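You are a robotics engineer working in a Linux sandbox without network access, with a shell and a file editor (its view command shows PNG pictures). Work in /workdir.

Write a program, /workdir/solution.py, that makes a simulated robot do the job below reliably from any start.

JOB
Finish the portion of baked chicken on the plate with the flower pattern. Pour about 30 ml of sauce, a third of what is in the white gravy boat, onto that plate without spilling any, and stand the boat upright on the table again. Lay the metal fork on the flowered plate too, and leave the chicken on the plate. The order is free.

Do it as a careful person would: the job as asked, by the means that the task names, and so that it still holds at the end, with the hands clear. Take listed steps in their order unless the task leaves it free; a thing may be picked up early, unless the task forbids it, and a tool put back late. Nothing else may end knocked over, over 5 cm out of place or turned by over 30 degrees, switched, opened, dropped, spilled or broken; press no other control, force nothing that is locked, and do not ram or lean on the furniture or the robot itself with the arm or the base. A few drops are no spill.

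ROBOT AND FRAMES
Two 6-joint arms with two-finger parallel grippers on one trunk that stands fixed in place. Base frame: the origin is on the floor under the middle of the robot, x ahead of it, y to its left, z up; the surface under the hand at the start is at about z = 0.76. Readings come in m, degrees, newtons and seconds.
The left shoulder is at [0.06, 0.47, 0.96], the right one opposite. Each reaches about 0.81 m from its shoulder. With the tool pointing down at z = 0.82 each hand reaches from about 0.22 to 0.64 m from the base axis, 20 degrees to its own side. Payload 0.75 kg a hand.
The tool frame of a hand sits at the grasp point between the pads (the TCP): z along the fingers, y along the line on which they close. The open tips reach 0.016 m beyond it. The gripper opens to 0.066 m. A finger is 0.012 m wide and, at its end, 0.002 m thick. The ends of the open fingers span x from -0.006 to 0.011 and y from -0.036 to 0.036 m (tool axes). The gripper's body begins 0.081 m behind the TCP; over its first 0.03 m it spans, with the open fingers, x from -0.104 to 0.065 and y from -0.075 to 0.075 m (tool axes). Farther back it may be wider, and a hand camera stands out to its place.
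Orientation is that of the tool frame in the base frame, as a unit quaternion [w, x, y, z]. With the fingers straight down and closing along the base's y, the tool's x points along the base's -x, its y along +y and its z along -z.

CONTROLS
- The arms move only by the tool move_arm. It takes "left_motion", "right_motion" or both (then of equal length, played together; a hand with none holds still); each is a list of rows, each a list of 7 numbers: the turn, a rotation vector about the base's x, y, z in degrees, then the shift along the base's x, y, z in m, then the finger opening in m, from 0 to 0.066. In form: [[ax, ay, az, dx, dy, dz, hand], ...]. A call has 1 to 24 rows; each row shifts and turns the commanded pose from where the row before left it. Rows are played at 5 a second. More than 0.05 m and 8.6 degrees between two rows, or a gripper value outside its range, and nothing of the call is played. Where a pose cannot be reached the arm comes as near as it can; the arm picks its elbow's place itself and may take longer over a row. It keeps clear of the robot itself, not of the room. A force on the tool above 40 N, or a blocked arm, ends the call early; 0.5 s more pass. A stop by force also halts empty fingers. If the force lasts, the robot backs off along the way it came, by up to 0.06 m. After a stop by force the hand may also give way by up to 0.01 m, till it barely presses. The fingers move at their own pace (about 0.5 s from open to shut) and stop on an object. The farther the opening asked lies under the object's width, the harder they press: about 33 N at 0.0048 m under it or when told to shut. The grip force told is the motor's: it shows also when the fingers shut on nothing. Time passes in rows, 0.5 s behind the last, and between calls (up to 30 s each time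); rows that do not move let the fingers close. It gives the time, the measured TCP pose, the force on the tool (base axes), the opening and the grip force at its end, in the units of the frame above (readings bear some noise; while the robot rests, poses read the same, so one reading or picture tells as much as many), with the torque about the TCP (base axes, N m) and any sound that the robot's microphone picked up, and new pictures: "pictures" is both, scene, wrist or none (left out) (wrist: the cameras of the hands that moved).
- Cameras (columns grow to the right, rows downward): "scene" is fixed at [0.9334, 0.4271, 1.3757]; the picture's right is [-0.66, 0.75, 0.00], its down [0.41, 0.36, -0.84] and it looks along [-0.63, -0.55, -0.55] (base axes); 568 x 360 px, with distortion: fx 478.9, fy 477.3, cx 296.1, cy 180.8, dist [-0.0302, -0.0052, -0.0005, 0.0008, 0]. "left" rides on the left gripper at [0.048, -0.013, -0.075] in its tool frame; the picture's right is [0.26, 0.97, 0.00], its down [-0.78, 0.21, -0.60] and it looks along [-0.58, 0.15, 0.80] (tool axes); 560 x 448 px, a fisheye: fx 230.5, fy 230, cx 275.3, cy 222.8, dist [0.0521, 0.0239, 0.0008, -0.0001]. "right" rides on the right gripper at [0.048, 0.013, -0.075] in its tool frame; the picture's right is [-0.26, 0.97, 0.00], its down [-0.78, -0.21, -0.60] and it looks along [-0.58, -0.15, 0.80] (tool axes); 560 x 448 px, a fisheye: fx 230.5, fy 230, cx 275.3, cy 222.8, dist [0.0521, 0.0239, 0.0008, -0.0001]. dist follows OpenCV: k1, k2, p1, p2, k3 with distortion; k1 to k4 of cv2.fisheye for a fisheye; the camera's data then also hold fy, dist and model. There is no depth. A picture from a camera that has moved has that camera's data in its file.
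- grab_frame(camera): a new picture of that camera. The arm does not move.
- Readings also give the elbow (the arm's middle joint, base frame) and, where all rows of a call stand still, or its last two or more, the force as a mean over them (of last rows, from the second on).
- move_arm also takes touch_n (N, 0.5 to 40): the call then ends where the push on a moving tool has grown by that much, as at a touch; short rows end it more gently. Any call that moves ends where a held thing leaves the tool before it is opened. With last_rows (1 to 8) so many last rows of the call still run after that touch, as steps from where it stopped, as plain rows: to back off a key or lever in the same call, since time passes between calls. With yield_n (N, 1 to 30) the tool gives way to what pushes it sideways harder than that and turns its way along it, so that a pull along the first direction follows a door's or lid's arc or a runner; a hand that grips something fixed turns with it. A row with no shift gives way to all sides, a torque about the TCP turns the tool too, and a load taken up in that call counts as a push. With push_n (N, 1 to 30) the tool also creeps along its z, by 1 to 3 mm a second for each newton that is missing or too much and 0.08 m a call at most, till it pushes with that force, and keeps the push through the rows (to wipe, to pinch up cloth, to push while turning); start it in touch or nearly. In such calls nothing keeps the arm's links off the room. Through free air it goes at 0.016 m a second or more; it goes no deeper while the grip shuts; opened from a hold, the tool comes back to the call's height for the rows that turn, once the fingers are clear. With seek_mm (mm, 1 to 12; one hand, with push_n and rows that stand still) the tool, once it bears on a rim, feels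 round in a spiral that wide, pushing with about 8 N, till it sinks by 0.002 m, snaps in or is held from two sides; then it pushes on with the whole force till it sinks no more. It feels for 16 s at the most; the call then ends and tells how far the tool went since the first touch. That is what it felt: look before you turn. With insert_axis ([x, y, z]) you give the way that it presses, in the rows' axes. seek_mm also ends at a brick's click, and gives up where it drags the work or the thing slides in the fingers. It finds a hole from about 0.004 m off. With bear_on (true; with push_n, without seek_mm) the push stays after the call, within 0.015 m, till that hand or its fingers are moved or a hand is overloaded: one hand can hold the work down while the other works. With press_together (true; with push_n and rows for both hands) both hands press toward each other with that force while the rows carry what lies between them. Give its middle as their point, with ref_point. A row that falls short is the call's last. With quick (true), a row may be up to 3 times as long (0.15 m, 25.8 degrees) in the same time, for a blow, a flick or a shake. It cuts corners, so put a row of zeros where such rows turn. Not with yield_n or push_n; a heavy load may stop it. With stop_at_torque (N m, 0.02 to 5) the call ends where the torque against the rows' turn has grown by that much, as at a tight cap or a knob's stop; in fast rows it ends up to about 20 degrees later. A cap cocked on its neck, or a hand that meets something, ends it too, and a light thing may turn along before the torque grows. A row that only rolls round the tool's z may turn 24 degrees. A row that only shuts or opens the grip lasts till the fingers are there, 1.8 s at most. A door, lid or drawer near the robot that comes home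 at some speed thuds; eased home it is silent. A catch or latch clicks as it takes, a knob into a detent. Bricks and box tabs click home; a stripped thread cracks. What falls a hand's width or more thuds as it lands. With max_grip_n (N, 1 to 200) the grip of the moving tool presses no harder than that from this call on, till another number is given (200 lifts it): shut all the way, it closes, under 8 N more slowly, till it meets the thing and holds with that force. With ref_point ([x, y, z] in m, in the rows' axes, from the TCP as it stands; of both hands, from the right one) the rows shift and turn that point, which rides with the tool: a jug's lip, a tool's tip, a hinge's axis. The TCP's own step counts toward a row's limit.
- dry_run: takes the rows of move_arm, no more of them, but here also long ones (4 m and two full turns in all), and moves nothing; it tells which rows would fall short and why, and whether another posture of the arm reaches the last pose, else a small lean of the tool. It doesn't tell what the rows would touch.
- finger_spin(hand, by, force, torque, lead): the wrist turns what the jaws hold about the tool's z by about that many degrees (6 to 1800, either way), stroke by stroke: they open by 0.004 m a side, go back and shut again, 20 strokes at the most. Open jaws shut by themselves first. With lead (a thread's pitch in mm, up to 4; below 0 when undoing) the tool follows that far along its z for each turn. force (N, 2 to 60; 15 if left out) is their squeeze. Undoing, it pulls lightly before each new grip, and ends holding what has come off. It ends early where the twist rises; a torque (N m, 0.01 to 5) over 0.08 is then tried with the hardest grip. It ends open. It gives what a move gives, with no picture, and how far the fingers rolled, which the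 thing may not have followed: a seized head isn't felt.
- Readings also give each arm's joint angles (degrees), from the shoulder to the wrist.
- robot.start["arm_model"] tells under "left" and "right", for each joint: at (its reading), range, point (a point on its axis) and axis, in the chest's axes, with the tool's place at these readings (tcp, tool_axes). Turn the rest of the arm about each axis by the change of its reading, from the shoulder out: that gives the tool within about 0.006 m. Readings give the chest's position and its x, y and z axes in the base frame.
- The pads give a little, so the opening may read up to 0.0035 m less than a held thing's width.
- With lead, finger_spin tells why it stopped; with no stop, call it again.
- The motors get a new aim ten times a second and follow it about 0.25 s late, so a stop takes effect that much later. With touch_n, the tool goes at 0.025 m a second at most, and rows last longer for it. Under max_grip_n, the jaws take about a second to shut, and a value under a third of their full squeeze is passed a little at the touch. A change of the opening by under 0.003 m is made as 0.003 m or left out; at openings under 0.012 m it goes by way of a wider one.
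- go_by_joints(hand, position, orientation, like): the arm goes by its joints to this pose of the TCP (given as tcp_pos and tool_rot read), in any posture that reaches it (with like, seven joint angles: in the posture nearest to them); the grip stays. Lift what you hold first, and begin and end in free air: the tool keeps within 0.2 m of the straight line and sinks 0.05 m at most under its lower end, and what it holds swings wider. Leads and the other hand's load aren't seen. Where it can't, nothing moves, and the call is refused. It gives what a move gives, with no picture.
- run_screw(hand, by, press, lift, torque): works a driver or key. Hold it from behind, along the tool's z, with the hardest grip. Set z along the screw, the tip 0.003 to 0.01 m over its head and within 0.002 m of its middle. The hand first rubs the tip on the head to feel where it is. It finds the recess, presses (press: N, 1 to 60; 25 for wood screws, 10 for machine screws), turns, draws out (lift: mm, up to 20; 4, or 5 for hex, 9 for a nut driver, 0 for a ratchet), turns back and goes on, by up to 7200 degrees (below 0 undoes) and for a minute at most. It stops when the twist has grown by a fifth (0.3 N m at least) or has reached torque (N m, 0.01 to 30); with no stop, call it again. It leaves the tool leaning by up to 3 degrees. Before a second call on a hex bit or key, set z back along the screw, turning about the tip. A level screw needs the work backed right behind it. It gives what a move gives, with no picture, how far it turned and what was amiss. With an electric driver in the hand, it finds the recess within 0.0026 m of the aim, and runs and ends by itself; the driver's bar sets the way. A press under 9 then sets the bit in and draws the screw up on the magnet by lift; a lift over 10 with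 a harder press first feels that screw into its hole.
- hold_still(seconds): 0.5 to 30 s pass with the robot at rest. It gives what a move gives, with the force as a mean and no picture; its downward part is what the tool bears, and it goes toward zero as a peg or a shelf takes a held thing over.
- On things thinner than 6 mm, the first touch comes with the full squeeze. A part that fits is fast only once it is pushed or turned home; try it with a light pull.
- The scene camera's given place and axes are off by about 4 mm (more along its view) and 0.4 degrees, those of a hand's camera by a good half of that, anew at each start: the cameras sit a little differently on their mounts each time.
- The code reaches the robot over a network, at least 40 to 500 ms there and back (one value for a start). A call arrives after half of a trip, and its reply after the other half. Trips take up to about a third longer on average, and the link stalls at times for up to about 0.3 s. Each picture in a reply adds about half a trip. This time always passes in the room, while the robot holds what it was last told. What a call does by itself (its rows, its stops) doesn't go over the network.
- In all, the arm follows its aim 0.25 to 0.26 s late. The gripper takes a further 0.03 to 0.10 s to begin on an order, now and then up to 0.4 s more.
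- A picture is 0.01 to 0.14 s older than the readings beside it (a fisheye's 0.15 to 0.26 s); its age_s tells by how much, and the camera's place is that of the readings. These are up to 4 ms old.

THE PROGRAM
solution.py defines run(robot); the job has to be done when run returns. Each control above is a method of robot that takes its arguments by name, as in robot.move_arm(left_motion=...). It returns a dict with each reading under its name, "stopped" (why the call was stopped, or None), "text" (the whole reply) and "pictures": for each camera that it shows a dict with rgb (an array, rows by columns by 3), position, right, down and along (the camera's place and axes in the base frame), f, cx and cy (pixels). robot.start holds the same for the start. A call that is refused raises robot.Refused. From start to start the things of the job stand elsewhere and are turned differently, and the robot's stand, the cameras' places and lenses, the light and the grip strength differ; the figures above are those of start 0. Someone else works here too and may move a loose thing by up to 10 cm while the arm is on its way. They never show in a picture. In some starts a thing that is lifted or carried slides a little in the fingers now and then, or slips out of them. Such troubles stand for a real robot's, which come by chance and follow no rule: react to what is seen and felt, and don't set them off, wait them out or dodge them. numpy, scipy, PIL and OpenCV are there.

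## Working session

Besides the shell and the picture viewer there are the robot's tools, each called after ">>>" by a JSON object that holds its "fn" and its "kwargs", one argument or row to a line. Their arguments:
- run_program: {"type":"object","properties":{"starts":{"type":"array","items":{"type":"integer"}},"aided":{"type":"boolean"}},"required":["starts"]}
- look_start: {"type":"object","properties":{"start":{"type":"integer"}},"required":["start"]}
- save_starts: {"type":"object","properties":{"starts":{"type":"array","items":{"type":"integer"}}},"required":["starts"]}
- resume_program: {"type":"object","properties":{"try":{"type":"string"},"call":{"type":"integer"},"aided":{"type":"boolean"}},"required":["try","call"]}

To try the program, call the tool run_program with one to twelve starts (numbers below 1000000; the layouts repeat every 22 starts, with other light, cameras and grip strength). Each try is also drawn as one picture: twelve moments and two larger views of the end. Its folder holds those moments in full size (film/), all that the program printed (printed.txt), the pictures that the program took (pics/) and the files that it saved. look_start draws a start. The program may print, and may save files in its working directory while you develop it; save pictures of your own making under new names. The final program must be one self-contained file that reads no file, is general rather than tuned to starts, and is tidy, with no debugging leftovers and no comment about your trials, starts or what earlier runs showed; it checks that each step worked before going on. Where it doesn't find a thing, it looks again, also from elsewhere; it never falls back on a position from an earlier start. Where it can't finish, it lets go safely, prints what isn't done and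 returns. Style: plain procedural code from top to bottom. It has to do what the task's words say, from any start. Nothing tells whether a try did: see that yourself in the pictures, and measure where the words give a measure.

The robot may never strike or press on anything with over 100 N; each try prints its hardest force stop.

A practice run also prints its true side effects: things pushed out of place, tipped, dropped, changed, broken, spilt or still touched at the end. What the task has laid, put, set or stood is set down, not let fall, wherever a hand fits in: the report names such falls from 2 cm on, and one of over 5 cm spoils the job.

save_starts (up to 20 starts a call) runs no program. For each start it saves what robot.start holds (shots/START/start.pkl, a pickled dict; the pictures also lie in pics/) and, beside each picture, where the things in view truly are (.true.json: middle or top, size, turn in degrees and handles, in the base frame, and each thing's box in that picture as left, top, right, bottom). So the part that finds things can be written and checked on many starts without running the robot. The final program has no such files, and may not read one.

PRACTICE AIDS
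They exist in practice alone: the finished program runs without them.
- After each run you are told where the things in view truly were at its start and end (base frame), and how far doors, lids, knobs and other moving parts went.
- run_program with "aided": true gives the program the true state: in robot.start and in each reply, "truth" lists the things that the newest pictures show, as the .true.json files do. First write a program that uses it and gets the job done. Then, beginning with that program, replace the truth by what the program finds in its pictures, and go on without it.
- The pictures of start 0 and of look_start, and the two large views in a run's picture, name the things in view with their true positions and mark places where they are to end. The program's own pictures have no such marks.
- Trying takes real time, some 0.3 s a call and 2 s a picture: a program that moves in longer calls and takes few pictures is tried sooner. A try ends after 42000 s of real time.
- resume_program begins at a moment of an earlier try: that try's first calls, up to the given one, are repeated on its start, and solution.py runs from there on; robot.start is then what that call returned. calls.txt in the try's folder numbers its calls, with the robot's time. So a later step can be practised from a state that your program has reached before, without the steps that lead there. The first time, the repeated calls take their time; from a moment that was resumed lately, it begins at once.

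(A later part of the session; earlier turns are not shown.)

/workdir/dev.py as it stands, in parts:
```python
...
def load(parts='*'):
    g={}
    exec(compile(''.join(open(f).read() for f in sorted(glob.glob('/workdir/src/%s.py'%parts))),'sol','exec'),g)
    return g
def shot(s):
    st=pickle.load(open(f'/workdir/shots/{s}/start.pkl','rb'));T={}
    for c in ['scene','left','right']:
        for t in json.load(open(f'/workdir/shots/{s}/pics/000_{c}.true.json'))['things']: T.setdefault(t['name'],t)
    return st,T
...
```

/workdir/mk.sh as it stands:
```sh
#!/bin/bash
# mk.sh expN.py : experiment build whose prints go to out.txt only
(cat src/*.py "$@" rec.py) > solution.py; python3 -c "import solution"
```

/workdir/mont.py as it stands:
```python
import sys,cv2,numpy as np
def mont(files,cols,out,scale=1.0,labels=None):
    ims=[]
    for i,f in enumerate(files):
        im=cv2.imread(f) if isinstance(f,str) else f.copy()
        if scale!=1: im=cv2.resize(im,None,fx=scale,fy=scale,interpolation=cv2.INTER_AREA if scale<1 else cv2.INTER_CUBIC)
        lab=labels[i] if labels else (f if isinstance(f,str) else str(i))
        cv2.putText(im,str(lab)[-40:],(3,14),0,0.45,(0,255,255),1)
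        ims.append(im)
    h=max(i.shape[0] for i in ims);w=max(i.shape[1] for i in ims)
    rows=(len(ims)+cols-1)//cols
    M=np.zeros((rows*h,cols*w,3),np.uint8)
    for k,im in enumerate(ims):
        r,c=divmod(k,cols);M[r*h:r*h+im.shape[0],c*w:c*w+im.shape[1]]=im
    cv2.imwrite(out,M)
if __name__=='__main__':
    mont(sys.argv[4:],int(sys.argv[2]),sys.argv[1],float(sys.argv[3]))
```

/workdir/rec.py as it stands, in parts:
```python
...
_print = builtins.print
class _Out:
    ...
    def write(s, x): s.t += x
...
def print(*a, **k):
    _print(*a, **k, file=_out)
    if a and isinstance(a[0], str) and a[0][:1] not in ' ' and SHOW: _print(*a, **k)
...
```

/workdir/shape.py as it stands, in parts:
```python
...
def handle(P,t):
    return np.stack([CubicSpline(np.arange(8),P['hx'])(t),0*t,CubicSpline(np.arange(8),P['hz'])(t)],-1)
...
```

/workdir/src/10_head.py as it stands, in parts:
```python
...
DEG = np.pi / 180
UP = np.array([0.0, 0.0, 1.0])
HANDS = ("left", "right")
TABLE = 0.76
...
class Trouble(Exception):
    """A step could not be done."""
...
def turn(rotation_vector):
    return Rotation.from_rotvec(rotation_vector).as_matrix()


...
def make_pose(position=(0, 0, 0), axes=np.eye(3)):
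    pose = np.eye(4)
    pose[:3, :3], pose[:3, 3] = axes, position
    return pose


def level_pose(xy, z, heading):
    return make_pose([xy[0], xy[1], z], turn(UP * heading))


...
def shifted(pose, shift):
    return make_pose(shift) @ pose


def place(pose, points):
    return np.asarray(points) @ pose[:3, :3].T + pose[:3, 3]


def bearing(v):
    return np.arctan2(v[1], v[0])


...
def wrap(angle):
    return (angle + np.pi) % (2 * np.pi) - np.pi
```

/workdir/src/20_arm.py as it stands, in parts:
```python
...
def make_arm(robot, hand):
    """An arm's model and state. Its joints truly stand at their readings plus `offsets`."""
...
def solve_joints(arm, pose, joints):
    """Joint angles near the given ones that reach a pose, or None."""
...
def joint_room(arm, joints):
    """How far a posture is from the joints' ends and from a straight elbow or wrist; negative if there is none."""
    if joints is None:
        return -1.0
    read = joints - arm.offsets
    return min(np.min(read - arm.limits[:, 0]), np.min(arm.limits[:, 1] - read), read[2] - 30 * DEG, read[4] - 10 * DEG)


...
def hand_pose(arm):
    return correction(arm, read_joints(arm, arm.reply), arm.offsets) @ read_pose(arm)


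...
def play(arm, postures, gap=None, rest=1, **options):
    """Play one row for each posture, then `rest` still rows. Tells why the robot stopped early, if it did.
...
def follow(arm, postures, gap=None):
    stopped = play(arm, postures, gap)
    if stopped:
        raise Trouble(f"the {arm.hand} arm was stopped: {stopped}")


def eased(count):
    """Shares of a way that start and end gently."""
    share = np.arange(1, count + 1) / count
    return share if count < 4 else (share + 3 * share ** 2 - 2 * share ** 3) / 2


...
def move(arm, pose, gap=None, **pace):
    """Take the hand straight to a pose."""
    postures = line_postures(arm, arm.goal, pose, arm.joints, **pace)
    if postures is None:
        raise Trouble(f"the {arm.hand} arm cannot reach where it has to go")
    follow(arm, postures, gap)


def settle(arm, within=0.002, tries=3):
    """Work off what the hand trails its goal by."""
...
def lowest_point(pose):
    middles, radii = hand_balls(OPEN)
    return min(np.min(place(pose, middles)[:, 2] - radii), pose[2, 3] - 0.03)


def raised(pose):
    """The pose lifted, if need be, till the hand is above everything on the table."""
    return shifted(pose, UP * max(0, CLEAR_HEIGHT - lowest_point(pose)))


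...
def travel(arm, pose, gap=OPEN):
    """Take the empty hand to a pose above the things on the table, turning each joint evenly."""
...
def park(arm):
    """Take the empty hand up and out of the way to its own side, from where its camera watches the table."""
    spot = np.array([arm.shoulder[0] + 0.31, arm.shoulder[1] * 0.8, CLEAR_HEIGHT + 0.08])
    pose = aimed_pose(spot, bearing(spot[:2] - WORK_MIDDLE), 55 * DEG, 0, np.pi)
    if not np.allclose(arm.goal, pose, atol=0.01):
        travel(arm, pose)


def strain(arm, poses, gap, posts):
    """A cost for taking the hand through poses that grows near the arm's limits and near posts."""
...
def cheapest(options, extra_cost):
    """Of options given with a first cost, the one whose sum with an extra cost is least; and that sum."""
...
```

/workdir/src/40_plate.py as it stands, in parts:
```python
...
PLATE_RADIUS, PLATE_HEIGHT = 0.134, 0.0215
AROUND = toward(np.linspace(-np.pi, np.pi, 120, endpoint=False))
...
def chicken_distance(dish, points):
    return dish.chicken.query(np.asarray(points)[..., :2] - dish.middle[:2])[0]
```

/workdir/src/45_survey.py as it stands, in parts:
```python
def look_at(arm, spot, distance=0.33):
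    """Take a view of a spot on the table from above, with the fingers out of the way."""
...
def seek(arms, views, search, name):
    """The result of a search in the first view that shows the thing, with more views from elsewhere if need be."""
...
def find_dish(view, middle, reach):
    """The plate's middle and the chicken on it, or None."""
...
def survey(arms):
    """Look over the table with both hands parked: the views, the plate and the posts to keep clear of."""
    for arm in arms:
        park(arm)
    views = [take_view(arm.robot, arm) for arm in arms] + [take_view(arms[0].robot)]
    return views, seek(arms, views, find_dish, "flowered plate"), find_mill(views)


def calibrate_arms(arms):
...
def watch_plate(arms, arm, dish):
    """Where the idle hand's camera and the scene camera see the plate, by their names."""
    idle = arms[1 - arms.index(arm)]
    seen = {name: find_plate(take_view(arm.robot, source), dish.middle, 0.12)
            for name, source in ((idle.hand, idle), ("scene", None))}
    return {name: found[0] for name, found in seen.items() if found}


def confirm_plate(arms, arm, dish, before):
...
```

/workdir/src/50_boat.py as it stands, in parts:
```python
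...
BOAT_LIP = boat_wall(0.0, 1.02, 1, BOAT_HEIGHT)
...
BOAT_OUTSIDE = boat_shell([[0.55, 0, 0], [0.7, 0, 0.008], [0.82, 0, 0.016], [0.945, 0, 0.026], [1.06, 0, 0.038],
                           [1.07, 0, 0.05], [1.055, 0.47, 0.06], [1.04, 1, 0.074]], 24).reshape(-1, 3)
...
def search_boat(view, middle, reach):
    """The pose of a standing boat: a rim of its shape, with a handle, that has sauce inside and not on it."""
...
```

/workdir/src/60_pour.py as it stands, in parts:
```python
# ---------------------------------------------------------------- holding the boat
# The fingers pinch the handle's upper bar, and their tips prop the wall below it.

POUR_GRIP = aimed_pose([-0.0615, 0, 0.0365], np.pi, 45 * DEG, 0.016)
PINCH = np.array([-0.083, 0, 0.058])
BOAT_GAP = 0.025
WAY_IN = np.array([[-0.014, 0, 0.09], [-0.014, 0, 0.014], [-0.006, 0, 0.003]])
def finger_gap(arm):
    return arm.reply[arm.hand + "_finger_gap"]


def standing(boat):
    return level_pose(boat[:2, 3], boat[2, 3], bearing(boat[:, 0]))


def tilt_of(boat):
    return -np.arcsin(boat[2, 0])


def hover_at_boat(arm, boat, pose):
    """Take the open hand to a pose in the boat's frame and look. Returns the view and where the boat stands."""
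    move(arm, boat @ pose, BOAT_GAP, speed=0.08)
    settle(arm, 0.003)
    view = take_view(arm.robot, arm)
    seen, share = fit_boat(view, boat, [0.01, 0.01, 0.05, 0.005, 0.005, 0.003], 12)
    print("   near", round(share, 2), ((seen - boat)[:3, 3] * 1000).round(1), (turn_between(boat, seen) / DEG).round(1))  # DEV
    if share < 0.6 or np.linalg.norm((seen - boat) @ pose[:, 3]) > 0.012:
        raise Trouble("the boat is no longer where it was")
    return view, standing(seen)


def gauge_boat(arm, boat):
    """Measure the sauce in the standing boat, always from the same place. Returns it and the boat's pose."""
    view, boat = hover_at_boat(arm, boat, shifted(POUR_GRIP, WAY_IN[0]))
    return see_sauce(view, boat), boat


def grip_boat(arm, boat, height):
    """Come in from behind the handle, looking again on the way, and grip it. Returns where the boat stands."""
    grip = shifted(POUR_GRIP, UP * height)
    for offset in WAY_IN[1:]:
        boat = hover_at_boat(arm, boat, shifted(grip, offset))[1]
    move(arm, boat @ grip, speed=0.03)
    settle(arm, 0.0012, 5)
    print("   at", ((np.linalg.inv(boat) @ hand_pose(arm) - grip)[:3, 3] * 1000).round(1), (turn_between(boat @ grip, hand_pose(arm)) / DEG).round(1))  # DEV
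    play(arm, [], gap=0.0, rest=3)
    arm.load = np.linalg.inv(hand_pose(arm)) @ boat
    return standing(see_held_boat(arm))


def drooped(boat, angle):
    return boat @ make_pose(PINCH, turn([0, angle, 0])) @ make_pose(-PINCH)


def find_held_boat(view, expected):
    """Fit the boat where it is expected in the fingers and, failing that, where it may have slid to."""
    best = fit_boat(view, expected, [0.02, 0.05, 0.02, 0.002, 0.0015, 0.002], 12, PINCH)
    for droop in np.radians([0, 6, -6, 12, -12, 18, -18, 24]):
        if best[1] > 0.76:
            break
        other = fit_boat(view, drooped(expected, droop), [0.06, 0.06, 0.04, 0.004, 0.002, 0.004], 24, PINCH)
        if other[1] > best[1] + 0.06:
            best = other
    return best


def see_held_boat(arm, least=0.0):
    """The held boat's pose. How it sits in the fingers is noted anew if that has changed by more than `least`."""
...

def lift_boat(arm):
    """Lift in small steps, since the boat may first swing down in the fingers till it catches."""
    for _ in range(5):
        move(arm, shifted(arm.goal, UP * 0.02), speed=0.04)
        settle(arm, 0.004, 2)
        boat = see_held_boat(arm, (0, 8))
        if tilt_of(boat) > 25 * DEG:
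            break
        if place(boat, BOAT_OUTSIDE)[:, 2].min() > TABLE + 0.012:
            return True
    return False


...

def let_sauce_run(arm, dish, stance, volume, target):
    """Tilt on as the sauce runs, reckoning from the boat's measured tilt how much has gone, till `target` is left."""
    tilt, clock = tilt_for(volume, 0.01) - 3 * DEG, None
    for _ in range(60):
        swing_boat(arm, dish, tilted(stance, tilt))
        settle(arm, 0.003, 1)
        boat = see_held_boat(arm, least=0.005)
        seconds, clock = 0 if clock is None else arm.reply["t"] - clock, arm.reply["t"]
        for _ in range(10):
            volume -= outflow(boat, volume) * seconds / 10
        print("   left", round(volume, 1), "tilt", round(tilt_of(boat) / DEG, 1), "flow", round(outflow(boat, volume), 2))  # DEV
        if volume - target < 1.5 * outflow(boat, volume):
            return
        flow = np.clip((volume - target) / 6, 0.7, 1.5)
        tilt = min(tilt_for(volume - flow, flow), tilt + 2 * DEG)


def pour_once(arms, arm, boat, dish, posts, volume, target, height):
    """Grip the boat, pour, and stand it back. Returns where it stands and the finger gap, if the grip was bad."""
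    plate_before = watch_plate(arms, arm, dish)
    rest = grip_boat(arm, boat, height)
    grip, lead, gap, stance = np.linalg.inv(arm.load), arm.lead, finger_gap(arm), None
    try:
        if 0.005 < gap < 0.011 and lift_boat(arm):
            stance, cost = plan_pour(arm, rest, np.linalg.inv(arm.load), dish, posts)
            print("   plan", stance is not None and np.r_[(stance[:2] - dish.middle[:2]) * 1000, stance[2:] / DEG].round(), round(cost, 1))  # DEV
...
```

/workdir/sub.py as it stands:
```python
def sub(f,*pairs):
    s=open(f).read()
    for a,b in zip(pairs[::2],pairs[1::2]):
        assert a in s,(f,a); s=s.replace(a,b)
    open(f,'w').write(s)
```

```bash
cd /workdir
cp src/60_pour.py old60.py
python3 - <<'E'
s=open('src/60_pour.py').read()
a=s.index('def lift_boat')
head=s[:a]
head=head.replace('''# The fingers pinch the handle's upper bar, and their tips prop the wall below it.
''','''# The fingers pinch the handle. Held lightly, the boat turns in them till their tips catch under the handle's
# upper bar; seated like that it cannot swing any farther.
''').replace('PINCH = np.array([-0.083, 0, 0.058])\n','''PINCH, BOAT_TOE = np.array([-0.075, 0, 0.047]), np.array([0.05, 0, 0])
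SEAT_TURN, SEAT_TILT = 37 * DEG, 21 * DEG
LIGHT_GRIP, FULL_GRIP = 8, 60
''').replace('''def drooped(boat, angle):
    return boat @ make_pose(PINCH, turn([0, angle, 0])) @ make_pose(-PINCH)


''','').replace('''def hover_at_boat''','''def pitch(angle, about):
    """The motion, in the boat's frame, that turns it spout down about a point."""
    return make_pose(about, turn([0, angle, 0])) @ make_pose(-about)


def rocking_hand(rest, grip, share):
    """The hand's pose on the way from gripping the standing boat (share 0) to having it seated (share 1)."""
    return rest @ pitch(share * SEAT_TILT, BOAT_TOE) @ pitch(-share * SEAT_TURN, PINCH) @ grip


def seated_share(arm):
    return (np.arccos(-arm.load[2, 2]) - np.arccos(-POUR_GRIP[2, 2])) / SEAT_TURN


def hover_at_boat''').replace('drooped(expected, droop)','expected @ pitch(droop, PINCH)').replace('play(arm, [], gap=0.0, rest=3)','play(arm, [], gap=0.0, rest=6, max_grip_n=LIGHT_GRIP)')
head=head.replace('''def grip_boat(arm, boat, height):
    """Come in from behind the handle, looking again on the way, and grip it. Returns where the boat stands."""''','''def grip_boat(arm, boat, height):
    """Come in from behind the handle, looking again on the way, and grip it lightly. Returns where the boat stands."""''')
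open('src/60_pour.py','w').write(head+'''def seat_boat(arm, rest):
    """Rock the boat onto its toe while the hand leans back, then squeeze and lift it a little."""
    grip = np.linalg.inv(arm.load)
    for share in (1 / 3, 2 / 3, 1):
        move(arm, rocking_hand(rest, grip, share), speed=0.025, spin=10 * DEG)
        settle(arm, 0.003, 2)
        arm.load = arm.load @ pitch(SEAT_TURN / 3, PINCH)
        see_held_boat(arm)
    play(arm, [], rest=5, max_grip_n=FULL_GRIP)
    move(arm, shifted(arm.goal, UP * 0.014), speed=0.025)
    settle(arm, 0.003, 2)
    boat = see_held_boat(arm)
    if arm.reply[arm.hand + "_grasp_force"] < 2 * LIGHT_GRIP or tilt_of(boat) > SEAT_TILT + 4.5 * DEG:
        raise Trouble("the boat does not sit firmly in the fingers")


def stand_boat(arm, rest, lead):
    """Lower the boat onto its toe where it stood, ease it back onto its foot and let go."""
    share = seated_share(arm)
    grip = pitch(share * SEAT_TURN, PINCH) @ np.linalg.inv(arm.load)
    if place(hand_pose(arm) @ arm.load, BOAT_TOE)[2] > rest[2, 3] + 0.016:
        move(arm, shifted(rocking_hand(rest, grip, share), UP * 0.01), speed=0.04, spin=12 * DEG)
        settle(arm, 0.003, 2)
    move(arm, rocking_hand(rest, grip, share), speed=0.02)
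    settle(arm, 0.003, 1)
    play(arm, [], rest=2, max_grip_n=LIGHT_GRIP)
    for left in (2 / 3, 1 / 3):
        move(arm, rocking_hand(rest, grip, share * left), speed=0.025, spin=10 * DEG)
    arm.lead, arm.load, sunk = lead, np.linalg.inv(grip), 0.0
    for _ in range(4):
        move(arm, shifted(rest @ grip, -UP * sunk), speed=0.02, spin=10 * DEG)
        boat = see_held_boat(arm)
        hanging = place(boat, PINCH)[2] - place(rest, PINCH)[2]
        if hanging < 0.003:
            break
        sunk += min(hanging + 0.001, 0.008)
    play(arm, [], gap=BOAT_GAP, rest=2, max_grip_n=200)
    move(arm, shifted(arm.goal, rest[:3, :3] @ WAY_IN[1] + UP * sunk), speed=0.06)
    arm.load = None
    return standing(boat)


# ---------------------------------------------------------------- pouring
# A stance of the carried boat is the x and y of its lip, its heading and its tilt.

def stance_of(boat):
    return np.r_[place(boat, BOAT_LIP)[:2], bearing(boat[:, 0]), tilt_of(boat)]


def tilted(stance, tilt):
    return np.r_[stance[:3], tilt]


def hand_at(dish, grip, stance):
    """The hand's pose for a stance: as low as keeps the boat off the plate and chicken, and the hand off the dishes."""
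    axes = turn(UP * stance[2]) @ turn([0, stance[3], 0])
    boat = make_pose([stance[0], stance[1], 0] - axes @ BOAT_LIP, axes)
    points = place(boat, BOAT_OUTSIDE)
    plate = np.interp(np.linalg.norm((points - dish.middle)[:, :2], axis=1), [0.07, 0.1], [0.021, PLATE_HEIGHT + 0.009])
    floor = np.clip(0.066 - 2 * chicken_distance(dish, points), plate, 0.06)
    height = max(np.max(floor - points[:, 2]), 0.078 - lowest_point(boat @ grip))
    return shifted(boat @ grip, UP * (TABLE + height))


def hand_way(dish, grip, start, end, shares):
    change = end - start
    change[2] = wrap(change[2])
    return [hand_at(dish, grip, start + share * change) for share in shares]


def plan_pour(arm, boat, dish, posts):
    """The stance in which an arm can best bring the boat over the free part of the plate, and its cost."""
    reaching = strain(arm, [raised(boat @ POUR_GRIP), boat @ POUR_GRIP, rocking_hand(boat, POUR_GRIP, 1)], BOAT_GAP, posts)
    if reaching == np.inf:
        return None, np.inf
    grip = pitch(-SEAT_TURN, PINCH) @ POUR_GRIP
    start, options = stance_of(boat @ pitch(SEAT_TILT, BOAT_TOE)), []
    for spot in dish.middle[:2] + np.concatenate([AROUND[::6, :2] * radius for radius in (0.02, 0.035, 0.05, 0.065)]):
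        free, radius = chicken_distance(dish, spot), np.linalg.norm(spot - dish.middle[:2])
        if free > 0.022:
            cost = (max(0, 0.04 - free) / 0.01) ** 2 + (radius / 0.035) ** 2
            for swing in np.radians(np.arange(-120, 121, 8)):
                stance = np.r_[spot, start[2] + swing, start[3]]
                askew = wrap(stance[2] - bearing(spot - boat[:2, 3]))
                options.append((cost + (askew / (30 * DEG)) ** 2, stance))

    def effort(stance):
        pouring = [hand_at(dish, grip, tilted(stance, tilt * DEG)) for tilt in (34, 42, 50)]
        fall = place(pouring[1] @ np.linalg.inv(grip), BOAT_LIP)[2] - TABLE
        return strain(arm, hand_way(dish, grip, start, stance, np.linspace(0, 1, 5)) + pouring, 0.01, posts) + (fall / 0.04) ** 2

    stance, cost = cheapest([option for option in options if option[0] < 12], effort)
    return stance, cost + reaching


def swing_boat(arm, dish, end):
    """Carry the boat to a stance, gently enough not to slop."""
    start, grip = stance_of(arm.goal @ arm.load), np.linalg.inv(arm.load)
    seconds = max(np.linalg.norm((end - start)[:2]) / 0.05, np.max(np.abs(wrap(end - start))[2:] / np.radians([16, 8])))
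    if not np.allclose(hand_at(dish, grip, start), arm.goal, atol=0.006):
        move(arm, hand_at(dish, grip, start), speed=0.04)
    postures = [arm.joints]
    for pose in hand_way(dish, grip, start, end, eased(int(5 * seconds) + 1)):
        postures.append(solve_joints(arm, pose, postures[-1]))
        if joint_room(arm, postures[-1]) < 0:
            raise Trouble(f"the {arm.hand} arm cannot reach where the boat has to go")
    follow(arm, postures[1:])


def carry_boat(arm, dish, end):
    """Carry the boat to a stance in legs, looking after each at how it sits in the fingers."""
    start = stance_of(arm.goal @ arm.load)
    change = np.r_[(end - start)[:2], wrap(end - start)[2:]]
    legs = int(np.linalg.norm(change[:2]) / 0.06) + 1
    for share in np.linspace(0, 1, legs + 1)[int(legs == 1):]:
        swing_boat(arm, dish, tilted(start + share * change, end[3]))
        settle(arm, 0.004, 1)
        see_held_boat(arm, least=0.004)


'''+s[s.index('def let_sauce_run'):s.index('def pour_once')]+'''def pour_once(arms, arm, boat, dish, stance, volume, target, height):
    """Grip the boat, pour till `target` millilitres are left, and stand it back. Returns where it stands."""
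    plate_before = watch_plate(arms, arm, dish)
    rest = grip_boat(arm, boat, height)
    lead, carried = arm.lead, False
    try:
        if not 0.005 < finger_gap(arm) < 0.011:
            raise Trouble("the fingers did not close on the handle's upper bar")
        seat_boat(arm, rest)
        carried = True
        carry_boat(arm, dish, stance)
        confirm_plate(arms, arm, dish, plate_before)
        let_sauce_run(arm, dish, stance, volume, target)
    finally:
        if carried and finger_gap(arm) > 0.003:
            swing_boat(arm, dish, tilted(stance_of(arm.goal @ arm.load), SEAT_TILT))
            arm.robot.hold_still(seconds=3)
            carry_boat(arm, dish, stance_of(rest @ pitch(SEAT_TILT, BOAT_TOE)))
        if finger_gap(arm) > 0.003:
            rest = stand_boat(arm, rest, lead)
    return rest
''')
E
cat t10.py | head -30
```

```text
from dev import *
g=load();globals().update(g)
log,arms,V=replay(g,'006_start0');v=[v for v in V if v.tag=='cal'][0];r=find_plate(v,[.54,0],.08,True);ch=find_chicken(v,r[0]);pickle.dump(ch,open('chick.pkl','wb'))
for s in (0,1,4,5,8,12,15):
    st,T=shot(s);robot=SimpleNamespace(start=st);arms={h:make_arm(robot,h) for h in HANDS}
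    dish=SimpleNamespace(middle=np.array(T['flowered plate']['centre']),chicken=KDTree(ch));b=T['gravy boat'];B=level_pose(b['centre'],TABLE,(b['yaw']+180)*DEG)
    posts=[[*T['pepper mill']['centre'][:2],.026,.18]];o=''
    for h,a in arms.items():
        t=time.time();stn,c=plan_pour(a,B,POUR_GRIP,dish,posts)
        if stn is None:o+=f' {h} none {time.time()-t:.1f}s';continue
        P=[B]+boat_way(dish,stance_of(B),stn,np.linspace(0,1,5))+[boat_at(dish,np.r_[stn[:3],t*DEG]) for t in (42,50)]
        Q=[solve_joints(a,p@POUR_GRIP,a.home) for p in P]
        o+=f' {h} c={c:.1f} spot {((stn[:2]-dish.middle[:2])*1000).round()} hd {wrap(stn[2])/DEG:.0f} lip {place(P[-2],BOAT_LIP)[2]-TABLE:.3f} room {min(joint_room(a,q) for q in Q)/DEG:.0f} q {(Q[-1]/DEG).round()} clr {min(hand_clearance(p@POUR_GRIP,.01,posts) for p in P):.3f} {time.time()-t:.1f}s'
    print(s,dish.middle[:2],o)
```

```bash
cd /workdir; cat > t10.py <<'E'
from dev import *
g=load();globals().update(g)
ch=pickle.load(open('chick.pkl','rb'));grip=pitch(-SEAT_TURN,PINCH)@POUR_GRIP
seen=set()
for s in range(22):
    st,T=shot(s);robot=SimpleNamespace(start=st);arms={h:make_arm(robot,h) for h in HANDS}
    dish=SimpleNamespace(middle=np.array(T['flowered plate']['centre']),chicken=KDTree(ch));b=T['gravy boat'];B=level_pose(b['centre'],TABLE,(b['yaw']+180)*DEG)@make_pose([.0,0,0])
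    f=T['dinner fork'];fk=f"fork {((np.array(f['centre'])-dish.middle)[:2]*1000).round()} {f['yaw']}"
    key=(*dish.middle[:2],*b['centre'])
    if key in seen: print(s,dish.middle[:2],fk);continue
    seen.add(key)
    posts=[[*T['pepper mill']['centre'][:2],.026,.18]] if 'pepper mill' in T else [];o=''
    for h,a in arms.items():
        t=time.time();stn,c=plan_pour(a,B,dish,posts)
        if stn is None:o+=f' {h} none';continue
        P=[B@POUR_GRIP,rocking_hand(B,POUR_GRIP,1)]+hand_way(dish,grip,stance_of(B@pitch(SEAT_TILT,BOAT_TOE)),stn,np.linspace(0,1,5))+[hand_at(dish,grip,np.r_[stn[:3],t*DEG]) for t in (42,50)]
        Q=[solve_joints(a,p,a.home) for p in P]
        o+=f' {h} c={c:.1f} spot {((stn[:2]-dish.middle[:2])*1000).round()} hd {wrap(stn[2])/DEG:.0f} lip {place(P[-2]@np.linalg.inv(grip),BOAT_LIP)[2]-TABLE:.3f} room {[round(joint_room(a,q)/DEG) for q in Q]} q {(Q[1]/DEG).round()} {(Q[-1]/DEG).round()}'
    print(s,dish.middle[:2],fk,o)
E
python3 t10.py | sed 's/  */ /g; s/\. / /g'
```

```text
0 [0.54 0 ] fork [-212 -112.] -123.0 left c=5.2 spot [-28 21.] hd -66 lip 0.055 room [29, 43, 42, 40, 36, 33, 29, 21, 29] q [ 25 23 130 98 53 31.] [ 33 20 96 27 39 130.] right none
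1 [0.54 0.05] fork [-194 -115.] -89.0 left c=5.1 spot [-28 21.] hd -66 lip 0.055 room [33, 44, 45, 45, 42, 38, 34, 24, 30] q [ 16 21 134 91 57 29.] [ 28 16 103 31 40 121.] right none
2 [0.54 0.05] fork [-185 -104.] 92.0
3 [0.54 0.1 ] fork [-151 -187.] 180.0 left c=4.6 spot [-28 21.] hd -58 lip 0.055 room [37, 42, 42, 41, 41, 39, 33, 18, 25] q [ 7 20 136 83 61 27.] [ 25 9 113 31 35 125.] right none
4 [0.54 0.05] fork [-140 -170.] -180.0 left none right c=21.4 spot [-20 62.] hd 59 lip 0.070 room [15, 19, 19, 15, 13, 11, 8, 18, 10] q [ 58 44 85 100 29 61.] [ 48 34 69 8 45 165.]
5 [0.59 0.05] fork [-182 -171.] -2.0 left c=4.8 spot [-28 21.] hd -58 lip 0.055 room [36, 44, 49, 44, 39, 33, 27, 19, 28] q [ 14 26 123 85 58 36.] [ 28 20 96 25 38 134.] right none
6 [0.59 0.05] fork [-193 -169.] 0.0
7 [0.54 0 ] fork [-233 -98.] -108.0
8 [ 0.54 -0.05] fork [ -53 -171.] 179.0 left c=5.6 spot [-21 28.] hd -66 lip 0.055 room [26, 39, 38, 35, 32, 28, 25, 20, 31] q [ 33 25 124 103 49 34.] [ 37 25 88 23 41 137.] right none
9 [0.59 0.05] fork [-166 -169.] -175.0
10 [0.54 0.05] fork [-137 -181.] -177.0
11 [0.54 0.05] fork [-131 -181.] 177.0
12 [0.54 0.05] fork [-143 -173.] 179.0 left none right none
13 [0.59 0.05] fork [-217 -94.] 124.0
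14 [0.54 0 ] fork [-142 -178.] -4.0
15 [0.54 0.15] fork [-170 -176.] -176.0 left c=4.5 spot [-21 28.] hd -50 lip 0.055 room [41, 42, 42, 39, 36, 35, 33, 15, 22] q [ -4 20 136 74 65 26.] [ 20 4 120 30 32 127.] right none
16 [0.54 0.1 ] fork [ -99 -167.] 178.0
17 [0.54 0.05] fork [-124 -168.] 3.0
18 [0.59 0.05] fork [-131 -176.] -176.0
19 [0.54 0 ] fork [-179 -105.] 91.0
20 [0.54 0 ] fork [-114 -182.] -4.0
21 [0.54 0.05] fork [-184 -174.] 3.0
```

```bash
cd /workdir; cat > exp10.py <<'E'
def run(robot):
    arms = [make_arm(robot, h) for h in HANDS]
    robot.tag = 'cal'
    calibrate_arms(arms)
    robot.tag = 'survey'
    views, dish, posts = survey(arms)
    boat = seek(arms, views, search_boat, 'boat')
    robot.tag = 'fork'
    for arm in arms:
        try: look_at(arm, robot.truth['dinner fork']['centre'], 0.3)
        except Trouble as e: print(e)
        park(arm)
    robot.tag = 'boat'
    arm = arms[0]
    dish = find_dish(look_at(arm, dish.middle), dish.middle, 0.12)
    boat = search_boat(look_at(arm, boat[:3, 3]), boat[:3, 3], 0.15)
    stance, cost = plan_pour(arm, boat, dish, posts)
    print('plan', np.r_[(stance[:2] - dish.middle[:2]) * 1000, stance[2:] / DEG].round(), round(cost, 1))
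    travel(arm, raised(boat @ shifted(POUR_GRIP, WAY_IN[0])), BOAT_GAP)
    volume, boat = gauge_boat(arm, boat)
    robot.tag = 'held'
    boat = pour_once(arms, arm, boat, dish, stance, volume, volume - 30, 0)
    robot.tag = 'after'
    after, boat = gauge_boat(arm, boat)
    print('VOL', volume, after, volume - after); _print('VOL', round(volume, 1), round(volume - after, 1))
    look_at(arm, dish.middle, 0.3)
    park(arm)
E
./mk.sh exp10.py
cat > show.sh <<'E'
#!/bin/bash
# show.sh RUN_startN [pattern]
grep -h "${2:-held\|left \|plan\|VOL\|rror\|Troub}" runs/$1/out.txt | sed 's/np.float64//g; s/  */ /g; s/\[ /[/g; s/ \]/]/g; s/stance \[[^ ]* [^ ]* [^ ]* \([^ ]*\)\]/tilt \1/' | cut -c1-140
E
chmod +x show.sh
```

```text
(no output)
```

>>> {"fn": "run_program", "kwargs": {
  "starts": [0,19,15],
  "aided": true
}}

```text
start 0: the program ran to its end; ended at 158 s after 81 calls; force stops 0; side effects: none; picture: runs/014_start0/film.png
truly, at the start (base frame, m): gravy boat middle [0.34, 0.115, 0.797], turned 90.0 degrees; flowered plate middle [0.54, 0.0, 0.771], turned 90.0 degrees; table top [0.58, 0.15, 0.76], turned 90.0 degrees; dinner fork middle [0.328, -0.112, 0.768], turned -123.0 degrees; pepper mill middle [0.41, -0.245, 0.85], turned 90.0 degrees; salt shaker middle [0.32, -0.25, 0.804], turned 90.0 degrees; tumbler middle [0.54, -0.27, 0.806], turned 90.0 degrees; lump of baked cheese with spinach middle [0.431, 0.276, 0.769]; baked cheese curd middle [0.46, 0.292, 0.768]; spinach clump middle [0.438, 0.327, 0.768]; baked chicken thigh middle [0.589, -0.027, 0.789]; dinner plate middle [0.43, -0.45, 0.779], turned 90.0 degrees; dinner plate middle [0.43, -0.45, 0.772], turned 90.0 degrees; tumbler middle [0.655, -0.26,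 0.806], turned 90.0 degrees; baked cheese curd middle [0.508, 0.298, 0.767]; spinach clump middle [0.526, 0.334, 0.769]
truly, at the end (base frame, m): gravy boat middle [0.344, 0.11, 0.797], turned 88.0 degrees; flowered plate middle [0.54, 0.0, 0.771], turned 90.0 degrees; table top [0.58, 0.15, 0.76], turned 90.0 degrees; dinner fork middle [0.328, -0.112, 0.768], turned -123.0 degrees; lump of baked cheese with spinach middle [0.431, 0.276, 0.769]; baked cheese curd middle [0.46, 0.292, 0.768]; spinach clump middle [0.438, 0.327, 0.768]; baked chicken thigh middle [0.582, 0.271, 0.776]; baked chicken thigh middle [0.5, 0.395, 0.776]; spinach clump middle [0.556, 0.359, 0.772]; pepper mill middle [0.41, -0.245, 0.85], turned 90.0 degrees; foil-lined baking pan middle [0.598, 0.301, 0.788], turned -10.0 degrees; salt shaker middle [0.32, -0.25, 0.804], turned 90.0 degrees; dinner plate middle [0.43, -0.45, 0.779], turned 90.0 degrees; dinner plate middle [0.43, -0.45, 0.772], turned 90.0 degrees; baked chicken thigh middle [0.589, -0.027, 0.789]
CRASH ance, volume, volume - 30, 0)
  File "solution.py", line 1045, in pour_once
    seat_boat(arm, rest)
    ~~~~~~~~~^^^^^^^^^^^
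  File "solution.py", line 913, in seat_boat
    raise Trouble("the boat does not sit firmly in the fingers")
<run_path>.Trouble: the boat does not sit firmly in the fingers

start 19: the program ran to its end; ended at 166 s after 83 calls; force stops 0; side effects: none; picture: runs/014_start19/film.png
truly, at the start (base frame, m): gravy boat middle [0.34, 0.115, 0.797], turned 90.0 degrees; flowered plate middle [0.54, 0.0, 0.771], turned 90.0 degrees; table top [0.58, 0.15, 0.76], turned 90.0 degrees; dinner fork middle [0.361, -0.105, 0.768], turned 91.0 degrees; pepper mill middle [0.41, -0.245, 0.85], turned 90.0 degrees; salt shaker middle [0.32, -0.25, 0.804], turned 90.0 degrees; lump of baked cheese with spinach middle [0.431, 0.276, 0.769]; baked cheese curd middle [0.46, 0.292, 0.768]; spinach clump middle [0.438, 0.327, 0.768]; baked cheese curd middle [0.508, 0.298, 0.767]; spinach clump middle [0.526, 0.334, 0.769]; baked chicken thigh middle [0.582, 0.271, 0.776]; lump of baked cheese with spinach middle [0.441, 0.397, 0.767]; tumbler middle [0.54, -0.27, 0.806], turned 90.0 degrees; baked chicken thigh middle [0.5, 0.395, 0.776]; foil-lined baking pan middle [0.598, 0.301, 0.788], turned -10.0 degrees
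truly, at the end (base frame, m): gravy boat middle [0.34, 0.112, 0.797], turned 90.0 degrees; flowered plate middle [0.54, 0.0, 0.771], turned 90.0 degrees; table top [0.58, 0.15, 0.76], turned 90.0 degrees; dinner fork middle [0.361, -0.105, 0.768], turned 91.0 degrees; lump of baked cheese with spinach middle [0.431, 0.276, 0.769]; baked cheese curd middle [0.46, 0.292, 0.768]; spinach clump middle [0.438, 0.327, 0.768]; baked cheese curd middle [0.508, 0.298, 0.767]; lump of baked cheese with spinach middle [0.441, 0.397, 0.767]; spinach clump middle [0.526, 0.334, 0.769]; baked chicken thigh middle [0.582, 0.271, 0.776]; baked chicken thigh middle [0.5, 0.395, 0.776]; pepper mill middle [0.41, -0.245, 0.85], turned 90.0 degrees; spinach clump middle [0.556, 0.359, 0.772]; foil-lined baking pan middle [0.598, 0.301, 0.788], turned -10.0 degrees; salt shaker middle [0.32, -0.25, 0.804], turned 90.0 degrees
CRASH ance, volume, volume - 30, 0)
  File "solution.py", line 1045, in pour_once
    seat_boat(arm, rest)
    ~~~~~~~~~^^^^^^^^^^^
  File "solution.py", line 913, in seat_boat
    raise Trouble("the boat does not sit firmly in the fingers")
<run_path>.Trouble: the boat does not sit firmly in the fingers

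start 15: the program ran to its end; ended at 154 s after 84 calls; force stops 0; side effects: none; picture: runs/014_start15/film.png
truly, at the start (base frame, m): gravy boat middle [0.34, 0.265, 0.797], turned 90.0 degrees; flowered plate middle [0.54, 0.15, 0.771], turned 90.0 degrees; table top [0.58, 0.3, 0.76], turned 90.0 degrees; dinner fork middle [0.37, -0.026, 0.768], turned -176.0 degrees; pepper mill middle [0.41, -0.095, 0.85], turned 90.0 degrees; salt shaker middle [0.32, -0.1, 0.804], turned 90.0 degrees; tumbler middle [0.54, -0.12, 0.806], turned 90.0 degrees; baked chicken thigh middle [0.589, 0.124, 0.789]; dinner plate middle [0.43, -0.3, 0.779], turned 90.0 degrees; dinner plate middle [0.43, -0.3, 0.772], turned 90.0 degrees; lump of baked cheese with spinach middle [0.431, 0.426, 0.769]; tumbler middle [0.655, -0.11, 0.806], turned 90.0 degrees; baked cheese curd middle [0.46, 0.443, 0.768]; spinach clump middle [0.438, 0.478, 0.768]; baked chicken thigh middle [0.582, 0.421, 0.776]; lump of baked cheese with spinach middle [0.441, 0.547, 0.767]
truly, at the end (base frame, m): gravy boat middle [0.342, 0.261, 0.797], turned 90.0 degrees; flowered plate middle [0.54, 0.15, 0.771], turned 90.0 degrees; dinner fork middle [0.37, -0.026, 0.768], turned -176.0 degrees; lump of baked cheese with spinach middle [0.431, 0.426, 0.769]; baked cheese curd middle [0.46, 0.443, 0.768]; spinach clump middle [0.438, 0.478, 0.768]; baked cheese curd middle [0.508, 0.448, 0.767]; baked chicken thigh middle [0.582, 0.421, 0.776]; baked chicken thigh middle [0.5, 0.545, 0.776]; foil-lined baking pan middle [0.598, 0.452, 0.788], turned -10.0 degrees; dinner plate middle [0.43, -0.3, 0.779], turned 90.0 degrees; dinner plate middle [0.43, -0.3, 0.772],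 turned 90.0 degrees; spinach clump middle [0.649, 0.436, 0.773]; baked chicken thigh middle [0.589, 0.124, 0.789]; baked chicken thigh middle [0.646, 0.509, 0.775]; baked chicken thigh middle [0.7, 0.396, 0.776]
CRASH ance, volume, volume - 30, 0)
  File "solution.py", line 1045, in pour_once
    seat_boat(arm, rest)
    ~~~~~~~~~^^^^^^^^^^^
  File "solution.py", line 913, in seat_boat
    raise Trouble("the boat does not sit firmly in the fingers")
<run_path>.Trouble: the boat does not sit firmly in the fingers
```

```bash
cd /workdir; for s in 0 19 15; do ./show.sh 014_start$s "held"; echo; done; python3 - <<'E'
import pickle
log,ex=pickle.load(open('runs/014_start0/log.pkl','rb'))
for n,k,r in log:
    if 'max_grip_n' in k: print(k['max_grip_n'],r['t'],r['left_grasp_force'],r['left_finger_gap'],[l for l in r['text'].split('\n') if ':' not in l or 'grip' in l.lower() or 'sound' in l.lower()][:5])
E
```

```text
 held t 130.2 0.91 slip [-0.1 -0.6 -0.1] [-2.8 1.5 -0.9] tilt -0.293 low 0.002 gap 0.0084 8.7 true 0
 held t 134.6 0.88 slip [-0.1 10.5 -0.4] [-2.9 -0.1 -2.] tilt 5.662 low 0.0028 gap 0.0084 7.9 true 6
 held t 138.0 0.92 slip [0.2 22.4 0.3] [-3. 0.5 -1.6] tilt 12.282 low 0.0033 gap 0.0084 7.7 true 13
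 held t 140.0 0.96 slip [0.1 35.2 -0.1] [-1.7 0.4 -0.2] tilt 19.757 low 0.0041 gap 0.0084 8.2 true 20
 held t 144.7 0.95 slip [0.2 37.4 -0.1] [-1.4 0.2 -0.7] tilt 22.157 low 0.0146 gap 0.0084 7.7 true 22
 held t 154.5 0.9 slip [0.8 0.6 -0.5] [-3.3 -0.2 -2.6] tilt 0.64 low 0.0026 gap 0.0084 7.5 true 1

 held t 139.4 0.95 slip [1.5 -0.2 -1.4] [-2.5 -1.7 -0.9] tilt -0.29 low 0.0021 gap 0.0083 10.2 true 0
 held t 143.8 0.95 slip [0.8 11.9 -1.6] [-3. -1.3 -1.6] tilt 6.522 low 0.0033 gap 0.0083 11.0 true 7
 held t 145.9 0.93 slip [0.2 23.3 0.] [-3.2 0.4 -1.2] tilt 12.952 low 0.004 gap 0.0083 10.9 true 14
 held t 148.1 0.95 slip [0.2 36. 0.] [-2.1 0.5 -0.2] tilt 20.159 low 0.0047 gap 0.0083 10.5 true 21
 held t 152.9 0.95 slip [0.3 36.2 0.2] [-2. 0.6 -0.3] tilt 20.569 low 0.0161 gap 0.0083 10.6 true 21
 held t 162.9 0.99 slip [1.8 0.7 0.3] [-3.6 -1.4 -2.1] tilt 0.467 low 0.0028 gap 0.0083 9.9 true 1

 held t 129.6 0.92 slip [0.7 0.3 0.3] [-3.3 0.3 -1.4] tilt 0.26 low 0.0007 gap 0.0083 8.5 true 0
 held t 132.6 0.78 slip [0.1 11.3 -0.2] [-4.8 0.5 -0.6] tilt 5.612 low 0.0017 gap 0.0083 8.5 true 6
 held t 134.5 0.83 slip [-0.3 22.9 -0.4] [-4.3 0.6 -0.6] tilt 12.076 low 0.0023 gap 0.0084 9.0 true 13
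 held t 136.3 0.94 slip [0. 34.6 -0.4] [-2.9 0.2 0.2] tilt 18.383 low 0.0029 gap 0.0084 8.5 true 19
 held t 140.7 0.85 slip [0.1 35.5 -0.] [-3.4 0.5 0.4] tilt 19.371 low 0.0166 gap 0.0084 8.8 true 20
 held t 149.6 0.85 slip [0.6 2. 0.5] [-4.2 0.5 -1.5] tilt 1.502 low 0.0015 gap 0.0082 7.8 true 2
 held t 151.1 0.81 slip [0.6 0.4 0.9] [-3.5 0.4 -1.5] tilt 0.043 low 0.0004 gap 0.0082 8.6 true 0

8 130.2 8.7 0.0084 []
60 142.1 7.8 0.0084 []
8 149.0 7.9 0.0084 []
200 157.0 0.1 0.0252 []
```

```bash
cd /workdir; python3 - <<'E'
import pickle
for s in (0,2):
  log,ex=pickle.load(open(f'runs/013_start{s}/log.pkl','rb'))
  t=0
  for i,(n,k,r) in enumerate(log):
    if 'max_grip_n' in k:
        nx=[x for x in log[i+1:] if 'left_grasp_force' in x[2]][:2]
        print(k['max_grip_n'],len(k['left_motion']),k['left_motion'][0][-1],round(r['t']-t,1),r['left_grasp_force'],r['left_finger_gap'],'next',[(x[2]['left_grasp_force'],x[2]['left_finger_gap']) for x in nx])
    t=r.get('t',t)
print([x for x in log if x[1].get('max_grip_n')==200][0][2]['text'][:700])
E
```

```text
8 6 0.0 3.1 7.6 0.0086 next [(7.3, 0.0086), (7.6, 0.0086)]
200 3 0.0 1.7 6.4 0.0084 next [(6.1, 0.0084), (6.6, 0.0084)]
16 1 0.0 1.3 24.5 0.008 next [(24.1, 0.008), (25.0, 0.0082)]
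200 2 0.025 2.8 0.0 0.025 next [(0.1, 0.025), (0.0, 0.025)]
16 6 0.0 2.7 16.2 0.0082 next [(16.2, 0.0082), (16.3, 0.0082)]
200 3 0.0 1.7 32.6 0.008 next [(33.1, 0.008), (33.4, 0.008)]
16 1 0.0 1.8 17.8 0.008 next [(17.6, 0.008), (17.6, 0.008)]
200 2 0.025 2.2 0.0 0.0252 next [(0.1, 0.0252), (0.0, 0.0252)]
8 6 0.0 2.9 8.8 0.0085 next [(8.7, 0.0087), (9.2, 0.0089)]
200 3 0.0 1.5 8.1 0.0084 next [(8.6, 0.0084), (8.3, 0.0084)]
16 1 0.0 1.2 24.7 0.0081 next [(24.0, 0.0081), (16.4, 0.0084)]
200 2 0.025 1.6 0.1 0.025 next [(0.1, 0.025), (0.2, 0.025)]
16 6 0.0 2.7 15.8 0.0084 next [(16.5, 0.0085), (16.7, 0.0085)]
200 3 0.0 1.6 33.1 0.0083 next [(33.1, 0.0083), (33.7, 0.0083)]
16 1 0.0 1.7 17.4 0.0084 next [(17.1, 0.0084), (16.9, 0.0084)]
200 2 0.025 1.6 0.0 0.0253 next [(0.0, 0.0253), (0.1, 0.0253)]
t: 77.2
left_tcp_pos: [0.3397, 0.2006, 0.8576]
left_tool_rot: [-0.285, -0.642, 0.661, -0.265]
left_ft_force: [-0.7, 0.8, -11.8]
left_mean force: [-0.65, 1.01, -12.49]
left_wrist_torque: [-0.09, 0.19, -0.09]
left_finger_gap: 0.0084
left_grasp_force: 8.1
left_joint angles: [23.7, 14.4, 0.0, 128.4, 72.0, 44.9, 54.5]
left_elbow: [0.1808, 0.4172, 1.236]
right_tcp_pos: [0.3701, -0.3756, 1.0738]
right_tool_rot: [0.236, -0.552, 0.777, 0.189]
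right_ft_force: [2.2, -0.3, -0.8]
right_mean force: [2.11, -0.32, -0.09]
right_wrist_torque: [0.02, -0.02, 0.0]
right_finger_gap: 0.066
right_grasp_force: 0.0
right_joint angles: [-3.4, -14.9, 0.0, 110.3, 35.1, 78.4, -79.7]
right_elbow: [0.0399, -0.4691, 1.2651]
```

```bash
cd /workdir; python3 - <<'E'
from sub import sub
sub('src/60_pour.py','    play(arm, [], rest=5, max_grip_n=FULL_GRIP)\n','    for force in (2 * LIGHT_GRIP, FULL_GRIP):\n        play(arm, [], rest=3, max_grip_n=force)\n','8, 60','8, 200','max_grip_n=200','max_grip_n=FULL_GRIP','< 2 * LIGHT_GRIP or','< 1.8 * LIGHT_GRIP or')
E
./mk.sh exp10.py
```

```text
(no output)
```

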